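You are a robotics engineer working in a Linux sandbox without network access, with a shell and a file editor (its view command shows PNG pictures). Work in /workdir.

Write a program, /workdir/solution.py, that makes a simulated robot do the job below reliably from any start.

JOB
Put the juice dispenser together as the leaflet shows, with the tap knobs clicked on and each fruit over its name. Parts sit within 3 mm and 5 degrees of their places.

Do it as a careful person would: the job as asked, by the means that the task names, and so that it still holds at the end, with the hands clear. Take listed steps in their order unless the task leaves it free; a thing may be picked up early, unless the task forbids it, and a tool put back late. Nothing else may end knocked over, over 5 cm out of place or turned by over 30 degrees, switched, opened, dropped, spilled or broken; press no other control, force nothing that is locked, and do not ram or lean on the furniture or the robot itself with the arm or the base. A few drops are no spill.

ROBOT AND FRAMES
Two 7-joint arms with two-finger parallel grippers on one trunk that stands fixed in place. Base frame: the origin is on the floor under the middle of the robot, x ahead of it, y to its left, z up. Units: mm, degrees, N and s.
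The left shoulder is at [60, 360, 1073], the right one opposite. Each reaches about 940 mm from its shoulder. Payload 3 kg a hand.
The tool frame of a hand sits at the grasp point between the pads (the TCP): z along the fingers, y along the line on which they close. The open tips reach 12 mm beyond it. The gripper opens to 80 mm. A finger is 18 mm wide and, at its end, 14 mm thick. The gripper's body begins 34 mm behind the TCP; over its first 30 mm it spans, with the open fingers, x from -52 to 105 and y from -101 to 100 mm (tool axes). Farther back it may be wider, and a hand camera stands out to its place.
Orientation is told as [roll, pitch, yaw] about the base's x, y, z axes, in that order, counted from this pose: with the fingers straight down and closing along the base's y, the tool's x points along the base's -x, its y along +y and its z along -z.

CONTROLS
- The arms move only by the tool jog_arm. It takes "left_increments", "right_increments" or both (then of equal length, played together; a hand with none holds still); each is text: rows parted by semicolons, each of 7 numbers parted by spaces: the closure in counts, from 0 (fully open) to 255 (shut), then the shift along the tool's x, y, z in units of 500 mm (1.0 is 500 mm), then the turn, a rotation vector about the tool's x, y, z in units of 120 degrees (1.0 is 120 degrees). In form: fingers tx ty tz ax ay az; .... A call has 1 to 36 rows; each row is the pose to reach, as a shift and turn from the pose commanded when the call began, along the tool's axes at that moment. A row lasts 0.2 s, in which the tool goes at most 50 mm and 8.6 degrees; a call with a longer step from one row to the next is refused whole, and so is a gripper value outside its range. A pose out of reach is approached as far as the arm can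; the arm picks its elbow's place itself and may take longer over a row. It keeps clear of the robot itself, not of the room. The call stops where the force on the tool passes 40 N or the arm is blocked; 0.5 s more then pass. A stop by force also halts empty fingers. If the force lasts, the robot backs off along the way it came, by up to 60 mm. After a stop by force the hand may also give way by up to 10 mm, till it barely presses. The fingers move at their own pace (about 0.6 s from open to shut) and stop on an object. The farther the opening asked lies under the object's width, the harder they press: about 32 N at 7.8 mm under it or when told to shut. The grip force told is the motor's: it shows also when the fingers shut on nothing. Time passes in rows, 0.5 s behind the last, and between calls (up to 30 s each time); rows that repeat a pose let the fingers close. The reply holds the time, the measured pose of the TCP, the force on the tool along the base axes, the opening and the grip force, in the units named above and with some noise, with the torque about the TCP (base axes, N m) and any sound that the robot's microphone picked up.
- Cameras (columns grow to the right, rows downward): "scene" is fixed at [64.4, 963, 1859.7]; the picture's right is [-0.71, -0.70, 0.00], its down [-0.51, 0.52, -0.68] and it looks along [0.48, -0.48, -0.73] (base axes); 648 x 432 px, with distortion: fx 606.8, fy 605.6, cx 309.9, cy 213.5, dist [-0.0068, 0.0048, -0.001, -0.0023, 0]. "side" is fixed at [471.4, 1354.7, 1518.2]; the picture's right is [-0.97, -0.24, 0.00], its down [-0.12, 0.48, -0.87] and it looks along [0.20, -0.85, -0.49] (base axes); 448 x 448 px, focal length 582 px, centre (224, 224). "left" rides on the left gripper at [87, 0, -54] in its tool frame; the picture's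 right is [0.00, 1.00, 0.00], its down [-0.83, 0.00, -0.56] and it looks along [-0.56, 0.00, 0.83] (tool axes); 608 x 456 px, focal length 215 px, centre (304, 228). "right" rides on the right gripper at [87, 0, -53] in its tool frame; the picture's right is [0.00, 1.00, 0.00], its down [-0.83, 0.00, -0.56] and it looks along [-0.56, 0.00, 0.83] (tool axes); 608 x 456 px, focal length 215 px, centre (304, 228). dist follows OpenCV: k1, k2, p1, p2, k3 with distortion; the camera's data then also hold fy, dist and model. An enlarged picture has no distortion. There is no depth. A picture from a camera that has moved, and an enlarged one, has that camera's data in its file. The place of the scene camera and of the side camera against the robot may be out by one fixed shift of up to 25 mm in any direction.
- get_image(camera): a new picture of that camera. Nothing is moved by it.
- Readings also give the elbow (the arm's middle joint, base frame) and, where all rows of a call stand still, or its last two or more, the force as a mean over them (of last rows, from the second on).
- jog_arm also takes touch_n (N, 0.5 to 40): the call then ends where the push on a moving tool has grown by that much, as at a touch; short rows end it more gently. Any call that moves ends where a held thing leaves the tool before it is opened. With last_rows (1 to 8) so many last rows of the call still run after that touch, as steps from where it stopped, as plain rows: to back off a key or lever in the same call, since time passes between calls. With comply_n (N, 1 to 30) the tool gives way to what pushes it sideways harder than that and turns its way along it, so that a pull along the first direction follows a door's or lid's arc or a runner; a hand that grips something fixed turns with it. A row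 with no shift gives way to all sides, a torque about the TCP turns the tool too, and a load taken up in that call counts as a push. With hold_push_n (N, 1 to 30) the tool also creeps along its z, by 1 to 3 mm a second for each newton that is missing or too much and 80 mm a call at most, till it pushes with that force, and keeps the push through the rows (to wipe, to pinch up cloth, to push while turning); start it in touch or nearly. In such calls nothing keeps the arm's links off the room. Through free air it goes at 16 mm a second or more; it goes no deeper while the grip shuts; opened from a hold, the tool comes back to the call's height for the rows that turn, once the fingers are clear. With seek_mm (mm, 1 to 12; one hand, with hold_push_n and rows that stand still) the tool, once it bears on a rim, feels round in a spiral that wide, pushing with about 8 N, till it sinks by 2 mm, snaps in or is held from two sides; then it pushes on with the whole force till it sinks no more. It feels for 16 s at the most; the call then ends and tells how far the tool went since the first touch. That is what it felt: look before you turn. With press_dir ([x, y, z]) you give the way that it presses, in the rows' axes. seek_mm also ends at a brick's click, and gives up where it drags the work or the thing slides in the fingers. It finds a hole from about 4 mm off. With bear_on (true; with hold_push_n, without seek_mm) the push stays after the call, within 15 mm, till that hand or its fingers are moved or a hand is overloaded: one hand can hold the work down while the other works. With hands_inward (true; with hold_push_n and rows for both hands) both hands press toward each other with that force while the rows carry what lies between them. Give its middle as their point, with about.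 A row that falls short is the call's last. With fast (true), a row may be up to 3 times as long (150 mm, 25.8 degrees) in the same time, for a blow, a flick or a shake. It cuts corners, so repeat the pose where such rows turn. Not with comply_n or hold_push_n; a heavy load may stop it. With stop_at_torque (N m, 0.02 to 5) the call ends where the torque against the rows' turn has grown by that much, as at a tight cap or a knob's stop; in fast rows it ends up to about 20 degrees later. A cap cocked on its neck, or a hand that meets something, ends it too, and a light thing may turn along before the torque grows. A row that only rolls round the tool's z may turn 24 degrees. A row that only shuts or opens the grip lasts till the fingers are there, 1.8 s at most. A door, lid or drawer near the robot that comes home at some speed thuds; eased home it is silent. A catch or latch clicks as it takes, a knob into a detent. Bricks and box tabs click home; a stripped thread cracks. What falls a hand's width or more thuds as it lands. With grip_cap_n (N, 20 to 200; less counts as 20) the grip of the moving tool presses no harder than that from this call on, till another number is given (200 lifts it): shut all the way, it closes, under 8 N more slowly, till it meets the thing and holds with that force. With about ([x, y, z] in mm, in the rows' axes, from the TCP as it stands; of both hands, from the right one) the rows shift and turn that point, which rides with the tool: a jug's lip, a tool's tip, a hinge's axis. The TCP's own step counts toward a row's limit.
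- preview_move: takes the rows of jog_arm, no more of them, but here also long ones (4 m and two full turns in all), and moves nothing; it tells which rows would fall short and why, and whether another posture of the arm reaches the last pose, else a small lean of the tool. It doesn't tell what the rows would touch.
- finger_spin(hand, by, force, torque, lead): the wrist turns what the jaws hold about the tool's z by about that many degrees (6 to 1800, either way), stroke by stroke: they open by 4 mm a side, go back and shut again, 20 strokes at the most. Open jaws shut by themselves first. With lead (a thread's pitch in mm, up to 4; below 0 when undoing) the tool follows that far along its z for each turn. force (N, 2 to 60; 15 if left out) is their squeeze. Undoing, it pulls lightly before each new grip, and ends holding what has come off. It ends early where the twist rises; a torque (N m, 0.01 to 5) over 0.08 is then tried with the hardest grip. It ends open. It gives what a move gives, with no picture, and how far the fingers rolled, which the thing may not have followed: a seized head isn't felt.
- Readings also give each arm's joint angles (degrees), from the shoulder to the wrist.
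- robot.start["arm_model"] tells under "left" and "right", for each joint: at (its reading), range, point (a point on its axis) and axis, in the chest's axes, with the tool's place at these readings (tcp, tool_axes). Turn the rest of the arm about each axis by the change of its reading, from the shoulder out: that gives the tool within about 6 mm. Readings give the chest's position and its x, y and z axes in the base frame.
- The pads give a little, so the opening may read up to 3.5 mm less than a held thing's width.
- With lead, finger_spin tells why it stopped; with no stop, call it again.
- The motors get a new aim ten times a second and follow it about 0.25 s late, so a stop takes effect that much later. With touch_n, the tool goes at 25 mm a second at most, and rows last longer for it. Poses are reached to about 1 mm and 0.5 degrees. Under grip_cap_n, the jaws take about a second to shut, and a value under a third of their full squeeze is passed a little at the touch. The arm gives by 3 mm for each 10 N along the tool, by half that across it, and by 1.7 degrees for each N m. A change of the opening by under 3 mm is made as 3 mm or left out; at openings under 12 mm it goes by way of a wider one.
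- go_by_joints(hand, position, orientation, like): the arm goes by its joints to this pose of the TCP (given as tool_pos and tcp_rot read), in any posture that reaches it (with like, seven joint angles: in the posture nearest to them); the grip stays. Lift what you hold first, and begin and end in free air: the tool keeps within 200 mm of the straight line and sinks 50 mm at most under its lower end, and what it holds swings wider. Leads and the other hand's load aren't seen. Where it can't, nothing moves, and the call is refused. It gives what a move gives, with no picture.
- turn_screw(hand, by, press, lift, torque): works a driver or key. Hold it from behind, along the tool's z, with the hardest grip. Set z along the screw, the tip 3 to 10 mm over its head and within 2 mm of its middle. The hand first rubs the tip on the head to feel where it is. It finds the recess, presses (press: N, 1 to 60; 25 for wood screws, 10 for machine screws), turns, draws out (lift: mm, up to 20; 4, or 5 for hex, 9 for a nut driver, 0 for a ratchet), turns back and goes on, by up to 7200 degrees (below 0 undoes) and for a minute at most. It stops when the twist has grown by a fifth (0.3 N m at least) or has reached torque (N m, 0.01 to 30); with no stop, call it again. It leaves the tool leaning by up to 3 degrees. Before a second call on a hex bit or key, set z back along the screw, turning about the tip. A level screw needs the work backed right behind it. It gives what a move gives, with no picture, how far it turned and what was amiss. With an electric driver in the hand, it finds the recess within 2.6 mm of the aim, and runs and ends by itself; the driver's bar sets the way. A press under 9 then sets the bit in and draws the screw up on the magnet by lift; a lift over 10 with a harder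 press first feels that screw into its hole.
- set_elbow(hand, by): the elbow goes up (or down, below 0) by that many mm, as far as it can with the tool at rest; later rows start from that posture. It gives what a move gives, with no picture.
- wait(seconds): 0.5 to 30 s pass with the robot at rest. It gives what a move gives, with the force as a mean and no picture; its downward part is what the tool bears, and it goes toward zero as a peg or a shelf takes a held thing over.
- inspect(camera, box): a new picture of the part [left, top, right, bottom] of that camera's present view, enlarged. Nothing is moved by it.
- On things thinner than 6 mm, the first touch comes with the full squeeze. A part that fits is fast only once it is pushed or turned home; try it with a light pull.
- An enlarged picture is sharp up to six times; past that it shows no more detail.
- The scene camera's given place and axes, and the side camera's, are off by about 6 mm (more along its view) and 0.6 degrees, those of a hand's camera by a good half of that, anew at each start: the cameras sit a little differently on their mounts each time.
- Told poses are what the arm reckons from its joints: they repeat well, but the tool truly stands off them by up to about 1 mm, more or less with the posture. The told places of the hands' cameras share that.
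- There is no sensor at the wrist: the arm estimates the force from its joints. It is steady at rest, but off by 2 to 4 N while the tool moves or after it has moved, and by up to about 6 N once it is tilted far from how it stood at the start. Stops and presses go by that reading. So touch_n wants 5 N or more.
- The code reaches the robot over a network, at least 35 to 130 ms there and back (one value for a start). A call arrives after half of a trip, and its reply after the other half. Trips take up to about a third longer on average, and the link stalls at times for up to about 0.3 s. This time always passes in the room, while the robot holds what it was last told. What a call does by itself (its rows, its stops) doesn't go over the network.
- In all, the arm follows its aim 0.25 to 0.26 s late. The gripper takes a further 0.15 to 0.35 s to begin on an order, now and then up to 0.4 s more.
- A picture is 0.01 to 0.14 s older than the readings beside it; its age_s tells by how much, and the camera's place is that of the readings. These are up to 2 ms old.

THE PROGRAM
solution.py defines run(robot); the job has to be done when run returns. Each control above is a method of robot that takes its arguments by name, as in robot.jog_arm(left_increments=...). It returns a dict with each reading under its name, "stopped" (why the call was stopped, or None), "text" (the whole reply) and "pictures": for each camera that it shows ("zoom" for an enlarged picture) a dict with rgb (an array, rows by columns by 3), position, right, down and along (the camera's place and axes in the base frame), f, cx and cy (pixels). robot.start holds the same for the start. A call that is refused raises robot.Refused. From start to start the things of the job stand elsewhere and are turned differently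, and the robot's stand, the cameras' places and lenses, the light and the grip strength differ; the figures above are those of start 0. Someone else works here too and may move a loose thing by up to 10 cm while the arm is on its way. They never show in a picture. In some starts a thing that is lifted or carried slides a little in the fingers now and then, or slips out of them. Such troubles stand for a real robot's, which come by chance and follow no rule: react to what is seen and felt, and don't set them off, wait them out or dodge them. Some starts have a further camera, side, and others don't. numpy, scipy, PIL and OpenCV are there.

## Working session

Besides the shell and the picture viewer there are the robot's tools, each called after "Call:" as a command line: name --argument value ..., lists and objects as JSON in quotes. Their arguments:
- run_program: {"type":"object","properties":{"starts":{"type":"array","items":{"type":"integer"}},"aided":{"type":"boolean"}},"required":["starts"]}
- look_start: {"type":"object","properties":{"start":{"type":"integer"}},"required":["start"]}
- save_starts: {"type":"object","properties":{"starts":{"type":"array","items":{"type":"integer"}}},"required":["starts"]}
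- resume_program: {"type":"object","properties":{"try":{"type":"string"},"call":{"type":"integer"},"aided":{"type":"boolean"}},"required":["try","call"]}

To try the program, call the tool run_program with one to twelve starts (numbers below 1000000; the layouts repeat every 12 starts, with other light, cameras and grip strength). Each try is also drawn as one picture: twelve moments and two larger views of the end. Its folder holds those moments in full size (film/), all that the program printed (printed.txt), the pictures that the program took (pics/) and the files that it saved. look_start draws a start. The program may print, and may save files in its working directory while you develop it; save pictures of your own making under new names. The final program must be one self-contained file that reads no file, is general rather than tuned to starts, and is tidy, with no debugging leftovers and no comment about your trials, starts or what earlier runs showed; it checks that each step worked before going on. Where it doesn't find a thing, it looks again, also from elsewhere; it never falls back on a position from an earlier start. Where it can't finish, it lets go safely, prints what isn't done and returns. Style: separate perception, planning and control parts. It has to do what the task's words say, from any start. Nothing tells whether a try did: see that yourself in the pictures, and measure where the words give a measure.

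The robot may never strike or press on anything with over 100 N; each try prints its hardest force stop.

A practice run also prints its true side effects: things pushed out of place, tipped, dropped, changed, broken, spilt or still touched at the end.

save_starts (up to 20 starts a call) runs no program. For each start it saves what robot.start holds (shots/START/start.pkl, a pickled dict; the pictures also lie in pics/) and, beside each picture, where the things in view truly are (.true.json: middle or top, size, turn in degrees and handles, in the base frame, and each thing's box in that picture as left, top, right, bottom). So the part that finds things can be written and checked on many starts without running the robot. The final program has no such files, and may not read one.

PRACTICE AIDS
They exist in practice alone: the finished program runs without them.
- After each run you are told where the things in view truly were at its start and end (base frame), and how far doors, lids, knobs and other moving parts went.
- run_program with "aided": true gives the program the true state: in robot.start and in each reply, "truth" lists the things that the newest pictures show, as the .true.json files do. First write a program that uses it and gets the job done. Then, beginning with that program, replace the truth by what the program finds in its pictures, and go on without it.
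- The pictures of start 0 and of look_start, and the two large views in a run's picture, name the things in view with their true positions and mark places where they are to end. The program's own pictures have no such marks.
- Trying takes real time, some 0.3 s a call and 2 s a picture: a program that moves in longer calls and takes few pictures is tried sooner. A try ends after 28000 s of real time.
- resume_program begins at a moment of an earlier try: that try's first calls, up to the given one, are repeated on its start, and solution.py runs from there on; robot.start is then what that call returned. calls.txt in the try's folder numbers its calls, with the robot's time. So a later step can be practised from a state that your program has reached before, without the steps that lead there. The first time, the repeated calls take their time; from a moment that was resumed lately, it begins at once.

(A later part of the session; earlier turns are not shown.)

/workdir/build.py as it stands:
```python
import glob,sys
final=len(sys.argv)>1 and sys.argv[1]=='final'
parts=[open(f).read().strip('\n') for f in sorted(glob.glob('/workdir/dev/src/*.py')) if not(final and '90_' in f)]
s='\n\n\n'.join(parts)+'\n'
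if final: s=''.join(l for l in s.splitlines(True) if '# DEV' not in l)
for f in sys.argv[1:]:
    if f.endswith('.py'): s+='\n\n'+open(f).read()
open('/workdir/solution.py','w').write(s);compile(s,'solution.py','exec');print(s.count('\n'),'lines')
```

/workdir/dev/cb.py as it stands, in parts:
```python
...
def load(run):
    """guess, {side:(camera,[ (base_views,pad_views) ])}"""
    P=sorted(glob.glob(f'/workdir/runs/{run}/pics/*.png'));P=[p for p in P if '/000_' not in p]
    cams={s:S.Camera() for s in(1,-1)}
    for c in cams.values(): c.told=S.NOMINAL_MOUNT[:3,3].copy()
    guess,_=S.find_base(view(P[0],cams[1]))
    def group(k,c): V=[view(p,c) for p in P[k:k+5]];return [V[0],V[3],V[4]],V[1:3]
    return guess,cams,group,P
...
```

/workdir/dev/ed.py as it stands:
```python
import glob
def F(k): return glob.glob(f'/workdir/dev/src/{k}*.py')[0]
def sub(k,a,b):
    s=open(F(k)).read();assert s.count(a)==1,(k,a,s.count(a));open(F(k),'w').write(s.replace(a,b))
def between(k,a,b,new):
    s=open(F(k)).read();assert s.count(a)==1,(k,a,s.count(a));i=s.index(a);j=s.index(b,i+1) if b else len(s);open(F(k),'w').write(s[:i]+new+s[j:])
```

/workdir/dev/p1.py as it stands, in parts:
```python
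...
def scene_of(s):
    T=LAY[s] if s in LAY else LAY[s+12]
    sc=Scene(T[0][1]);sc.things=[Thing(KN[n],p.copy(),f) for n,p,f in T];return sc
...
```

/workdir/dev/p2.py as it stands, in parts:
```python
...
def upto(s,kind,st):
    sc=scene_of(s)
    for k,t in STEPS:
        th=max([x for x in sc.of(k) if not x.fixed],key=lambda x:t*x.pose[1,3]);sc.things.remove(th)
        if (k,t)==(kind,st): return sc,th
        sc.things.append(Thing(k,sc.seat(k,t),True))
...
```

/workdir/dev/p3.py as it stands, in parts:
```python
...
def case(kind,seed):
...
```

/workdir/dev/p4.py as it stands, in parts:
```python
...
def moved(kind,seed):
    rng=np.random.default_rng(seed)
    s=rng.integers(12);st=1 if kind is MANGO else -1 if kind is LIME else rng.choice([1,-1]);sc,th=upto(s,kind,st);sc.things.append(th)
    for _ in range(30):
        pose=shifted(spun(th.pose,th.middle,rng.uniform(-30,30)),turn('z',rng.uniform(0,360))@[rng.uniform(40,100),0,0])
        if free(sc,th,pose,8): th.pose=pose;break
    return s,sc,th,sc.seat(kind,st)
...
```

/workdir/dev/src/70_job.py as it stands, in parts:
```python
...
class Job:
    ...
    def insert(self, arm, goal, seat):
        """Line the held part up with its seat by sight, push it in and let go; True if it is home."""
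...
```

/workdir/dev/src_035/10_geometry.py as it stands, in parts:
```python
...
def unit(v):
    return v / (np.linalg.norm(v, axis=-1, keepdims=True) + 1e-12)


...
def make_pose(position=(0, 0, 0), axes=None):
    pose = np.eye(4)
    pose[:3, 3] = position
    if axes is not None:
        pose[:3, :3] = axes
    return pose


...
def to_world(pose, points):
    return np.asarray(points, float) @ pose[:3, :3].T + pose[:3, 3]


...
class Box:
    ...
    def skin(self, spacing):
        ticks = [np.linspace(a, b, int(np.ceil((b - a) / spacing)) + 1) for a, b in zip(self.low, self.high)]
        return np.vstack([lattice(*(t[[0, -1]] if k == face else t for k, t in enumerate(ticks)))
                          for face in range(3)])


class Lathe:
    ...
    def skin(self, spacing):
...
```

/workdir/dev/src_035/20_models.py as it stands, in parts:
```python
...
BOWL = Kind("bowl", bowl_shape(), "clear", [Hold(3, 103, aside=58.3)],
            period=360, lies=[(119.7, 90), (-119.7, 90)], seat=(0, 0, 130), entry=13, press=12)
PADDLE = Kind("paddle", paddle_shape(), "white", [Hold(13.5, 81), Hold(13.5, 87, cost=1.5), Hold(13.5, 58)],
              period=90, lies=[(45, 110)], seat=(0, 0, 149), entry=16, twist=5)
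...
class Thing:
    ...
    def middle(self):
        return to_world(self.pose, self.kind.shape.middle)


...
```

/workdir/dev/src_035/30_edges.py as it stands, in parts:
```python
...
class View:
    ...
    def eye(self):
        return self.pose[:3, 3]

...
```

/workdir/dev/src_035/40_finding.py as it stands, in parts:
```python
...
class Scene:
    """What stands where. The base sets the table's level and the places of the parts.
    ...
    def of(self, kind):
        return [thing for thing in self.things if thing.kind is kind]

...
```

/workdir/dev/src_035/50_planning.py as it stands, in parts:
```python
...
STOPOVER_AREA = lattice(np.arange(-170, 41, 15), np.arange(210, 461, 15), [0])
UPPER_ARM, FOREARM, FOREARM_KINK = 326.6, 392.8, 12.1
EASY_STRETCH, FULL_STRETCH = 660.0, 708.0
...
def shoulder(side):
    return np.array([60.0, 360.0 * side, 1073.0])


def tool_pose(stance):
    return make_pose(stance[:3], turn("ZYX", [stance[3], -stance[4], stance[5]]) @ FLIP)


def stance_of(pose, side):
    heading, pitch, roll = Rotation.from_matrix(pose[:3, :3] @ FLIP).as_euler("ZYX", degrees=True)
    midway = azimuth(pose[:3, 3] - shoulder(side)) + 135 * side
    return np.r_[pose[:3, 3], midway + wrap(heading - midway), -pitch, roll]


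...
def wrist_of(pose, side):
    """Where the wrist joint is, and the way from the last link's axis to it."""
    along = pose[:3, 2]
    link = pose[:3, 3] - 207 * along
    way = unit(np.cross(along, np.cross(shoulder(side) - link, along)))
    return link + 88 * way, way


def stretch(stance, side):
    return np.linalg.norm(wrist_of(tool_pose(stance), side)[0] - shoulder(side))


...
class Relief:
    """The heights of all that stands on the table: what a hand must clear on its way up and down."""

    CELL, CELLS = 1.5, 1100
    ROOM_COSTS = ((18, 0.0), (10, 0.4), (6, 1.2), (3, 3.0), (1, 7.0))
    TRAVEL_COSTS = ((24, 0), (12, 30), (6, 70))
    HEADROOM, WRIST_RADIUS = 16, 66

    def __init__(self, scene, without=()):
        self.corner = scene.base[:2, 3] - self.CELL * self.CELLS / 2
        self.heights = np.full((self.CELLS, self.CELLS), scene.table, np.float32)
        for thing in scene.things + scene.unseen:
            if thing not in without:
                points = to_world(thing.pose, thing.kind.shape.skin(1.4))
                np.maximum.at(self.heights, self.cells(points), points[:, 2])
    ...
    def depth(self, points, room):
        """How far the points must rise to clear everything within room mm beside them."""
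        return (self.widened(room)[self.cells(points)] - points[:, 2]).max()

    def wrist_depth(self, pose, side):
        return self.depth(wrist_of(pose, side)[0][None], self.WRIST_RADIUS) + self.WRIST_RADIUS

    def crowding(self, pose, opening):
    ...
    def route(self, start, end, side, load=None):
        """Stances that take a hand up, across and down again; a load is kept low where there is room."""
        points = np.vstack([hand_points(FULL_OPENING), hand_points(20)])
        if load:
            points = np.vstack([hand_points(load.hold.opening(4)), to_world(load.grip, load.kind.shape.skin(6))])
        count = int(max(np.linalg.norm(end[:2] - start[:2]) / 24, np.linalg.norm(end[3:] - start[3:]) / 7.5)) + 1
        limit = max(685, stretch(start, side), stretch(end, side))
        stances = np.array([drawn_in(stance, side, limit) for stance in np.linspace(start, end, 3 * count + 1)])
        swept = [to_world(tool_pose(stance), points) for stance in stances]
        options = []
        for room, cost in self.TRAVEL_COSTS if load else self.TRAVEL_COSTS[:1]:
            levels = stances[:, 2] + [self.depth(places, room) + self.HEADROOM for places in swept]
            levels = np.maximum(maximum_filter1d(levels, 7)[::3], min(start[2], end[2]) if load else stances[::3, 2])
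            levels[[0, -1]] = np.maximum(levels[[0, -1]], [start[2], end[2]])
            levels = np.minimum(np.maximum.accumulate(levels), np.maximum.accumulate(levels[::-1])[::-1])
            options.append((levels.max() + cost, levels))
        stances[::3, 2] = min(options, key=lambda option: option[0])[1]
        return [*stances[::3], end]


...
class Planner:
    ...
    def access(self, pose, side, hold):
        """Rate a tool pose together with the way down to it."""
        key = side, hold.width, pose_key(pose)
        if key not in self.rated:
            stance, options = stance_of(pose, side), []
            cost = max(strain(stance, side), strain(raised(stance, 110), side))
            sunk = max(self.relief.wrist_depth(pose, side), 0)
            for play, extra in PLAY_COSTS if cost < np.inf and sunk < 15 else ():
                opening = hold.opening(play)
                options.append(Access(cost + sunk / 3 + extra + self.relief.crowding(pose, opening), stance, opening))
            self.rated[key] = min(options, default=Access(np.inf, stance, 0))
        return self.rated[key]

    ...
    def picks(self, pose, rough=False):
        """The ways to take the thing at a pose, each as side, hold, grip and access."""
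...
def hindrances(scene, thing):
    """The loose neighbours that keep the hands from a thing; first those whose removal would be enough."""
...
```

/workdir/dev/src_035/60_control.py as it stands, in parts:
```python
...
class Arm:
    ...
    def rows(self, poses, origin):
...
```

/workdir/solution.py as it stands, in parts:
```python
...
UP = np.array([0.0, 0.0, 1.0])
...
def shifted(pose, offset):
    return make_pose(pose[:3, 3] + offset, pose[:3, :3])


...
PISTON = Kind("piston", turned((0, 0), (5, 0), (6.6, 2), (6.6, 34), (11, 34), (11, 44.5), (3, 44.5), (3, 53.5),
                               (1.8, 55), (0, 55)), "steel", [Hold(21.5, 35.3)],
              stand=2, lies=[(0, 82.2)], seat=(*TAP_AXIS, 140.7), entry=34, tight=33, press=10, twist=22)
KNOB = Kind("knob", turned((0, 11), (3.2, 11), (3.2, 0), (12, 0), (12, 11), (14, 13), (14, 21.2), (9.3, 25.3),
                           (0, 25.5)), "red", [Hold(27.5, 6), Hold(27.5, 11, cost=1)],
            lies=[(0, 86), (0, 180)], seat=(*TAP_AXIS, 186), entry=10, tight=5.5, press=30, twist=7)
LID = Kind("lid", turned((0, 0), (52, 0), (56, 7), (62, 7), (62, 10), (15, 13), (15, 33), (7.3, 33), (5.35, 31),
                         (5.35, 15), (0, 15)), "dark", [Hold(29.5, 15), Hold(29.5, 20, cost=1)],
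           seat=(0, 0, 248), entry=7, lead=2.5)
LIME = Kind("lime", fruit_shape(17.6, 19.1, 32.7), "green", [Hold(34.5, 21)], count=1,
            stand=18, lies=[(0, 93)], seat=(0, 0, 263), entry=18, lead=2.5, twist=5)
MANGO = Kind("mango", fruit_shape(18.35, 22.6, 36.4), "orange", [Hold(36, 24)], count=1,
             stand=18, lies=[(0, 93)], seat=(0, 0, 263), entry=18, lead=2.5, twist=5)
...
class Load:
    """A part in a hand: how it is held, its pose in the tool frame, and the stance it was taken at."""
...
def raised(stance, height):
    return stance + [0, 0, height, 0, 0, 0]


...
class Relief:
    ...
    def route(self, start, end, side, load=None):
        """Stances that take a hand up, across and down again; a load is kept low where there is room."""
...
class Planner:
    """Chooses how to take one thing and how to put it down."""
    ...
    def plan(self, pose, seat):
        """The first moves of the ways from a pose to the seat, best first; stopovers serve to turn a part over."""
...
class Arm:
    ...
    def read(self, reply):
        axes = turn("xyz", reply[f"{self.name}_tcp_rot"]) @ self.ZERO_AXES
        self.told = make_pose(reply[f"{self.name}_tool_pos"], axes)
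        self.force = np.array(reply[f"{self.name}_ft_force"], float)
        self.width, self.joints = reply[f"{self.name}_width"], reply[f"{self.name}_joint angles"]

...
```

```bash
cd /workdir && cat dev/p3.py | head -40; cat dev/xlib.py | head -20; cat > /tmp/fk.py <<'EOF'
import sys; sys.path.insert(0,'/workdir/dev')
from xlib import *
import pickle,glob
np.set_printoptions(precision=2,suppress=True,linewidth=160)
s=pickle.load(open(sorted(glob.glob('/workdir/shots/*/start.pkl'))[0],'rb'))
def fk(side,q):
    m=s['arm_model']['left' if side>0 else 'right'];T=np.eye(4);T[2,3]=1073;P=[];A=[]
    for a,p,ax,x in zip(m['at'],m['point'],m['axis'],q):
        P.append(to_world(T,np.array(p,float)));A.append(T[:3,:3]@ax)
        Rm=Rotation.from_rotvec(np.radians(x-a)*np.array(ax)).as_matrix();S=np.eye(4);S[:3,:3]=Rm;S[:3,3]=p-Rm@p;T=T@S
    return np.array(P),np.array(A),T@make_pose(m['tcp'],np.array(m['tool_axes']).T)
if __name__=='__main__':
    P,A,T=fk(1,[23.0, 50.4, -26.0, 82.3, 10.0, 52.0, -90.9])
    print(P,A,T,wrist_of(T,1),stance_of(T,1),sep='\n')
    bowl=to_world(make_pose([775,172,870]),BOWL.shape.skin(2));pad=to_world(make_pose([775,172,889]),PADDLE.shape.skin(2))
    print(bowl.max(0),pad.max(0))
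    for k in (0,40,60,75,90):
        c=P[5]-k*A[5];print(k,c,np.linalg.norm(bowl-c,axis=1).min(),np.linalg.norm(pad-c,axis=1).min())
    d=bowl-P[5];ax=-d@A[5];r=np.linalg.norm(d+ax[:,None]*A[5],axis=1)
    for lo in range(40,150,10):
        k=(ax>lo)&(ax<lo+10)
        if k.any(): print(lo,r[k].min())
EOF
python3 /tmp/fk.py
```

```text
exec(open('/workdir/dev/p1.py').read())
def upto(s,kind,st):
    sc=scene_of(s)
    for k,t in STEPS:
        th=max([x for x in sc.of(k) if not x.fixed],key=lambda x:t*x.pose[1,3]);sc.things.remove(th)
        if (k,t)==(kind,st): return sc,th
        sc.things.append(Thing(k,sc.seat(k,t),True))
def case(kind,seed):
    rng=np.random.default_rng(seed)
    s=rng.integers(12);st=1 if kind is MANGO else -1 if kind is LIME else rng.choice([1,-1]);sc,th=upto(s,kind,st);R=Relief(sc);seat=sc.seat(kind,st)
    rests=kind.rests+[r for r in kind.rests if 20<tilt(r)<160]*2;rest=rests[rng.integers(len(rests))]
    while 1:
        p=th.middle+(seat[:3,3]-th.middle)*rng.random()+rng.normal(0,50,3);p[2]=sc.table
        pose=make_pose(p,turn('z',rng.uniform(0,360)))@rest
        if R.depth(to_world(pose,kind.shape.skin(3)),1)<1 and to_local(sc.base,p)[0]>-225: break
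    T=Thing(kind,pose);sc.things.append(T);return sc,T,seat
if sys.argv[0].endswith('p3.py'):
 N=int(sys.argv[1])
 for name in sys.argv[2:]:
  if name=='full': continue
  kind=[k for k in SEARCH_ORDER if k.name.endswith(name)][0];t=time.time();bad=[];moves=[]
  for i in range(N):
    sc,T,seat=case(kind,i);P=Planner(sc,kind,[T])
    if not P.picks(T.pose) and not P.picks(T.pose,True):
        e=Scene(sc.base);e.things=[]
        bad.append(f"{i}:{'crowd' if Planner(e,kind).picks(T.pose,True) else 'reach'}{np.round(to_local(sc.base,T.middle)[:2]).astype(int).tolist()}t{tilt(T.pose):.0f}a{azimuth(T.pose[:3,2]):.0f}")
    elif 'full' in sys.argv:
        M=P.plan(T.pose,shifted(seat,kind.halt*UP))
        if not M: bad.append(f"{i}:noplan{np.round(to_local(sc.base,T.middle)[:2]).astype(int).tolist()}t{tilt(T.pose):.0f}a{azimuth(T.pose[:3,2]):.0f}")
        else: moves.append(round(M[0].cost))
  print(name,len(bad),'/',N,*bad,sorted(moves),'%.0fs'%(time.time()-t),flush=True)
import numpy as np, cv2, pickle
from PIL import Image
from scipy.spatial.transform import Rotation as Rot
R0=np.diag([-1.,1.,-1.])
def rpy(r=0,p=0,y=0): return Rot.from_euler('xyz',[r,p,y],degrees=True).as_matrix()@R0
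def counts(w): return float(np.clip(255*(1-w/80.),0,255))
class Arm:
    def __init__(s,robot,side):
        s.r=robot;s.side=side;s.open=80.;s.upd(robot.start); s.open=80. if s.grip<1 and s.width>78 else s.width
    def upd(s,rep):
        k=s.side
        if k+'_tool_pos' in rep:
            s.pos=np.array(rep[k+'_tool_pos'],float);s.R=rpy(*rep[k+'_tcp_rot']);s.rot=rep[k+'_tcp_rot']
            s.width=rep[k+'_width'];s.force=np.array(rep[k+'_ft_force']);s.grip=rep[k+'_grasp_force'];s.j=rep.get(k+'_joint angles');s.t=rep['time']
        s.rep=rep
    def rows(s,pos,R=None,step=45,astep=8,hold=0,w=None):
        if w is not None: s.open=w
        R=s.R if R is None else R
        d=s.R.T@(np.array(pos,float)-s.pos); rv=Rot.from_matrix(s.R.T@R).as_rotvec(degrees=True)
        n=int(max(1,np.ceil(np.linalg.norm(d)/step),np.ceil(np.linalg.norm(rv)/astep)))Traceback (most recent call last):
  File "/tmp/fk.py", line 13, in <module>
    P,A,T=fk(1,[23.0, 50.4, -26.0, 82.3, 10.0, 52.0, -90.9])
          ~~^^^^^^^^^^^^^^^^^^^^^^^^^^^^^^^^^^^^^^^^^^^^^^^^
  File "/tmp/fk.py", line 9, in fk
    P.append(to_world(T,np.array(p,float)));A.append(T[:3,:3]@ax)
             ^^^^^^^^
NameError: name 'to_world' is not defined
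```

```bash
cd /workdir && cat dev/p1.py; sed -i "s#^from xlib import \*#exec(open('/workdir/dev/p3.py').read())#" /tmp/fk.py; cp /tmp/fk.py dev/fk.py; python3 dev/fk.py
```

```text
exec(open('/workdir/dev/rv.py').read())
LAY=pickle.load(open('/workdir/dev/layouts.pkl','rb'))
def scene_of(s):
    T=LAY[s] if s in LAY else LAY[s+12]
    sc=Scene(T[0][1]);sc.things=[Thing(KN[n],p.copy(),f) for n,p,f in T];return sc
STEPS=[(k,st) for k in PAIRS for st in(1,-1)]+[(MANGO,1),(LIME,-1)]
def show(m,kind): return f"arm {m.side} pick {m.pick.stance[3:5].round()} place {m.place.stance[3:5].round()} hold {kind.holds.index(m.hold)} cost {m.cost:.1f} ({m.pick.cost:.1f}+{m.place.cost:.1f}+{m.goal.onward:.1f}) tilt {tilt(m.goal.pose):.0f}"
if sys.argv[0].endswith('p1.py'):
  for s in map(int,sys.argv[1:]):
    sc=scene_of(s);print('start',s);t0=time.time()
    for kind,st in STEPS:
        t=time.time();L=[t for t in sc.of(kind) if not t.fixed];seat=sc.seat(kind,st)
        th=max(L,key=lambda t:st*t.pose[1,3]);P=Planner(sc,kind,[th]);M=P.plan(th.pose,shifted(seat,kind.halt*UP));sc.things.remove(th)
        if M:
            m=M[0];R=P.relief.route(raised(m.pick.stance,42 if kind.stand else 20),raised(m.place.stance,kind.entry-kind.halt+22)-np.r_[22*(kind in AT_WALL),0,0,0,0,0],m.side,Load(kind,m.hold,m.grip,None))
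            h=max(kind.shape.heights(tool_pose(r)@m.grip).min() for r in R)-sc.table
            R=np.array(R);bent=np.abs(np.cross(unit(R[-1,:2]-R[0,:2]),R[:,:2]-R[0,:2])).max()
            if m.cost>6 or kind in AT_WALL or bent>5: print('bent %.0f'%bent,' ',kind.name.ljust(9),st,show(m,kind),'high %.0f'%h,'%.1fs'%(time.time()-t))
        else: print(kind.name,st,'NONE')
        sc.things.append(Thing(kind,seat,True))
    print('  total %.0fs'%(time.time()-t0))
[[  60.    360.   1073.  ]
 [  60.    360.   1073.  ]
 [ 284.13  264.9  1274.4 ]
 [ 341.75  279.66 1217.27]
 [ 694.36  305.88 1046.31]
 [ 694.36  305.88 1046.31]
 [ 782.3   329.18  941.75]]
[[ 0.    0.   -1.  ]
 [ 0.39  0.92  0.  ]
 [-0.71  0.3  -0.64]
 [ 0.09  0.94  0.34]
 [-0.79 -0.14  0.6 ]
 [-0.01  0.98  0.21]
 [ 0.   -0.21  0.98]]
[[  0.     1.    -0.   782.28]
 [  0.98  -0.     0.21 349.9 ]
 [  0.21  -0.    -0.98 843.92]
 [  0.     0.     0.     1.  ]]
(array([ 694.76,  313.87, 1047.96]), array([-1.  ,  0.08,  0.02]))
[782.28 349.9  843.92  89.85  11.93   0.09]
[835. 232. 995.] [811. 208. 989.]
0 [ 694.36  305.88 1046.31] 109.11283759736415 160.85759550836386
40 [ 694.89  266.75 1038.03] 77.19439978262297 127.91453930024231
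60 [ 695.16  247.18 1033.9 ] 63.08763041558893 113.13366024570557
75 [ 695.35  232.51 1030.8 ] 53.69574304686147 103.03158234524811
90 [ 695.55  217.83 1027.69] 45.55181608766369 94.24054674336784
80 62.704937702013716
90 49.640597829242864
100 41.512367878507646
110 36.071481579768864
120 32.586816649814736
130 29.652050735269647
140 28.354372519901737
```

```bash
cd /workdir && cat dev/rv.py | head -12; cat > dev/p5.py <<'EOF'
# p5.py OUT : the plans of all layouts, and of moved and dropped parts, pickled for comparing
exec(open('/workdir/dev/p4.py').read())
out={}
def note(key,P,M,kind):
    if not M: out[key]=None;return
    m=M[0];R=P.relief.route(raised(m.pick.stance,42 if kind.stand else 20),raised(m.place.stance,kind.entry-kind.halt+22),m.side,Load(kind,m.hold,m.grip,None))
    out[key]=dict(side=m.side,pick=m.pick.stance,place=m.place.stance,cost=m.cost,route=np.array(R),things=[(t.kind.name,t.pose) for t in P.scene.things if t.fixed])
if sys.argv[2]=='plain':
  for s in range(12):
    for kind,st in STEPS:
        sc,th=upto(s,kind,st);P=Planner(sc,kind);note((s,kind.name,st),P,P.plan(th.pose,shifted(sc.seat(kind,st),kind.halt*UP)),kind)
else:
  for kind in (BOWL,PADDLE,PISTON,KNOB,LID,MANGO,LIME):
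    for i in range(int(sys.argv[3])):
        sc,T,seat=moved(kind,i)[1:] if sys.argv[2]=='moved' else case(kind,i)
        P=Planner(sc,kind,[T]);note((kind.name,i),P,P.plan(T.pose,shifted(seat,kind.halt*UP)),kind)
pickle.dump(out,open(sys.argv[1],'wb'))
EOF
python3 build.py; cp solution.py /tmp/old_dev.py; cp dev/solution_035.py solution.py
```

```text
exec(open('/workdir/dev/dv.py').read())
KN={k.name:k for k in SEARCH_ORDER+[BASE]}
import functools
@functools.lru_cache(maxsize=3)
def recs(run):
    out=[]
    with open(f'/workdir/runs/{run}/views.pkl','rb') as f:
        try:
            while 1: out.append(pickle.load(f))
        except Exception: pass
    return out
def RV(run,i):
2399 lines
```

```bash
cd /workdir && head -8 dev/dv.py; export OMP_NUM_THREADS=1 OPENBLAS_NUM_THREADS=1; (time python3 dev/p5.py /tmp/plain_old.pkl plain) 2>&1 | tail -4 & (time python3 dev/p5.py /tmp/moved_old.pkl moved 40) 2>&1 | tail -4; wait
```

```text
import sys,pickle,glob,json,time,os
os.environ['OMP_NUM_THREADS']='1'
from PIL import Image
for f in sorted(glob.glob('/workdir/dev/src/*.py')): exec(compile(open(f).read(),f,'exec'))
np.set_printoptions(precision=2,suppress=True,linewidth=190)
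def ld(n):
    d=pickle.load(open(n+'.pkl','rb'));d['rgb']=np.array(Image.open(n+'.png').convert('RGB'));return d
def LV(n,cam):

real	7m56.427s
user	7m50.042s
sys	0m0.751s
Still running in the background as job /tmp/bash_jobs.1000/837384b00100 (pid 14280).
```

```bash
cd /workdir; cmp solution.py dev/solution_035.py && echo "solution is 035"; diff -rq dev/src dev/src_035; ls -la /tmp/*_old.pkl; cat /tmp/bash_jobs.1000/837384b00100/rc /tmp/bash_jobs.1000/837384b00100/stdout; pgrep -af p5.py
```

```text
solution is 035
-rw-r--r-- 1 agent agent 968537 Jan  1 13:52 /tmp/moved_old.pkl
-rw-r--r-- 1 agent agent 645189 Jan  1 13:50 /tmp/plain_old.pkl
0
import sys,pickle,glob,json,time,os
os.environ['OMP_NUM_THREADS']='1'
from PIL import Image
for f in sorted(glob.glob('/workdir/dev/src/*.py')): exec(compile(open(f).read(),f,'exec'))
np.set_printoptions(precision=2,suppress=True,linewidth=190)
def ld(n):
    d=pickle.load(open(n+'.pkl','rb'));d['rgb']=np.array(Image.open(n+'.png').convert('RGB'));return d
def LV(n,cam):

real	7m56.427s
user	7m50.042s
sys	0m0.751s

real	10m13.107s
user	10m4.319s
sys	0m1.988s
```

```bash
cd /workdir && cat > dev/p6.py <<'EOF'
# p6.py FILES : clearance of a capsule model of wrist and forearm along the pickled plans
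exec(open('/workdir/dev/p4.py').read())
from scipy.spatial import cKDTree
def balls(stance,side):
    pose=tool_pose(stance);w,way=wrist_of(pose,side);b=np.cross(way,pose[:3,2]);o=shoulder(side)-w;L=np.linalg.norm(o)
    droop=np.arccos(np.clip((L**2+FOREARM**2-UPPER_ARM**2)/(2*L*FOREARM),-1,1))+np.radians(FOREARM_KINK)
    n=unit(np.cross(b,o));n*=np.sign(n[2]);f=np.cos(droop)*o/L+np.sin(droop)*n
    return np.array([w,w+40*b,w+75*b,w+80*b+70*f,w+75*b+130*f,w+50*b+190*f,w+230*f,w+290*f]),np.array([55,55,55,42,36,45,60,60])
for fn in sys.argv[1:]:
    D=pickle.load(open(fn,'rb'));rows=[]
    for k,d in D.items():
        if not d: continue
        T=cKDTree(np.vstack([to_world(p,KN[n].shape.skin(5)) for n,p in d['things']]))
        def gap(S):
            return min((T.query(c,distance_upper_bound=160)[0]-r).min() for c,r in (balls(s,d['side']) for s in S))
        g=[gap([raised(d['pick'],h) for h in (0,30,60,90)]),gap(d['route']),gap([d['place']])]
        rows.append((min(g),k,np.round(g),d['side'],np.round(d['pick'][:5])))
    print(fn,len(D),'none',[k for k,d in D.items() if not d])
    for r in sorted(rows,key=lambda r:r[0])[:14]: print('  ',*r[1:])
EOF
python3 dev/p6.py /tmp/plain_old.pkl /tmp/moved_old.pkl
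```

```text
/tmp/plain_old.pkl 240 none []
   (11, 'knob', 1) [34. 72. inf] 1 [692. 335. 759. 105.  12.]
   (7, 'lid', 1) [87. 38. inf] 1 [900. 614. 775.  15.  38.]
   (7, 'knob', 1) [47. 68. inf] 1 [704. 401. 764.  90. -10.]
   (3, 'knob', 1) [50. 77. inf] 1 [705. 324. 763.  90.  -0.]
   (6, 'lid', 1) [90. 55. inf] 1 [879. 493. 774.  15.  30.]
   (8, 'lid', 1) [118.  55.  inf] 1 [903. 522. 774.  15.  38.]
   (11, 'lid', 1) [inf 62. inf] 1 [850. 531. 774.  15.  22.]
   (0, 'lid', 1) [inf 65. inf] 1 [842. 516. 774.  15.  22.]
   (5, 'lid', 1) [inf 66. inf] 1 [841. 516. 774.  15.  22.]
   (3, 'lid', 1) [inf 68. inf] 1 [839. 522. 775.  15.  22.]
   (7, 'lime', -1) [71. 78. inf] 1 [757. 505. 794.  15.  22.]
   (9, 'knob', 1) [71. 79. inf] 1 [710. 321. 764. 105. -10.]
   (6, 'knob', 1) [74. 83. inf] 1 [705. 323. 764. 105. -10.]
   (7, 'mango', 1) [75. 89. inf] 1 [ 755. -105.  797.  -30.   38.]
/tmp/moved_old.pkl 280 none [('knob', 16), ('lid', 1), ('lid', 12), ('lid', 16), ('lid', 22), ('lid', 26), ('lid', 37)]
   ('piston', 36) [-9. 18. inf] 1 [764. 264. 792. 113.  22.]
   ('knob', 22) [-0. 11. inf] 1 [777. 362. 759. 102.  12.]
   ('knob', 38) [ 9. inf inf] 1 [796. 225. 763.  71.  -0.]
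   ('knob', 12) [ 9. 66. inf] 1 [723. 447. 760.  87.  12.]
   ('lime', 28) [17. 96. inf] 1 [761. 463. 793.  53.  12.]
   ('lid', 19) [105.  19.  75.] 1 [893. 656. 775.  26.  50.]
   ('knob', 26) [20. 43. inf] 1 [787. 232. 763.  74.  -0.]
   ('bowl', 3) [21. 36. inf] 1 [934. 279. 858. -12.  38.]
   ('knob', 30) [22. inf inf] 1 [776. 224. 762.  71.  -0.]
   ('bowl', 12) [24. inf inf] 1 [898. 429. 858.  22.  30.]
   ('knob', 20) [24. 45. inf] 1 [763. 247. 759.  88.  12.]
   ('knob', 19) [26. 97. inf] 1 [697. 443. 760.  86.  12.]
   ('knob', 25) [27. 70. inf] 1 [744. 359. 759.  77.  12.]
   ('lid', 24) [33. 46. inf] 1 [849. 308. 774.  35.  22.]
```

```bash
cd /workdir && export OMP_NUM_THREADS=1 OPENBLAS_NUM_THREADS=1 && (nohup python3 dev/p5.py /tmp/drop_old.pkl dropped 20 > /tmp/drop_old.log 2>&1 &) ; sleep 20; python3 - <<'EOF'
exec(open('/workdir/dev/ed.py').read())
sub('50','UPPER_ARM, FOREARM, FOREARM_KINK = 326.6, 392.8, 12.1','UPPER_ARM, FOREARM, FOREARM_KINK, WRIST_BULGE = 326.6, 392.8, 12.1, 85.0')
sub('50','''def stretch(stance, side):''','''def forearm_points(pose, side):
    """Points in the wrist, in the bulge at its side where the forearm joins it, and on toward the elbow."""
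    wrist, way = wrist_of(pose, side)
    bulge, back = WRIST_BULGE * np.cross(way, pose[:3, 2]), unit(shoulder(side) + FOREARM * UP - wrist)
    return wrist + np.outer([0, 1, 0.7, 0], bulge) + np.outer([0, 0, 110, 230], back)


def stretch(stance, side):''')
sub('50','HEADROOM, WRIST_RADIUS = 16, 66','HEADROOM, FOREARM_RADIUS = 16, 66')
sub('50','''    def wrist_depth(self, pose, side):
        return self.depth(wrist_of(pose, side)[0][None], self.WRIST_RADIUS) + self.WRIST_RADIUS
''','''    def forearm_depth(self, pose, side):
        return self.depth(forearm_points(pose, side), self.FOREARM_RADIUS) + self.FOREARM_RADIUS
''')
sub('50','self.relief.wrist_depth(pose, side)','self.relief.forearm_depth(pose, side)')
sub('50','''        swept = [to_world(tool_pose(stance), points) for stance in stances]
''','''        swept = [(to_world(pose, points), self.forearm_depth(pose, side)) for pose in map(tool_pose, stances)]
''')
sub('50','''            levels = stances[:, 2] + [self.depth(places, room) + self.HEADROOM for places in swept]
''','''            levels = stances[:, 2] + [max(self.depth(places, room), sunk) + self.HEADROOM for places, sunk in swept]
''')
EOF
grep -n "WRIST_RADIUS\|wrist_depth" dev/src/*.py; (nohup sh -c 'python3 dev/p5.py /tmp/plain_new.pkl plain; python3 dev/p5.py /tmp/moved_new.pkl moved 40' > /tmp/new.log 2>&1 &); sleep 540; ls -la /tmp/*.pkl | grep -E "old|new"; cat /tmp/new.log /tmp/drop_old.log
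```

```text
-rw-r--r-- 1 agent agent 968537 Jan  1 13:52 /tmp/moved_old.pkl
-rw-r--r-- 1 agent agent 645189 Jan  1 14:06 /tmp/plain_new.pkl
-rw-r--r-- 1 agent agent 645189 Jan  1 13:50 /tmp/plain_old.pkl
```

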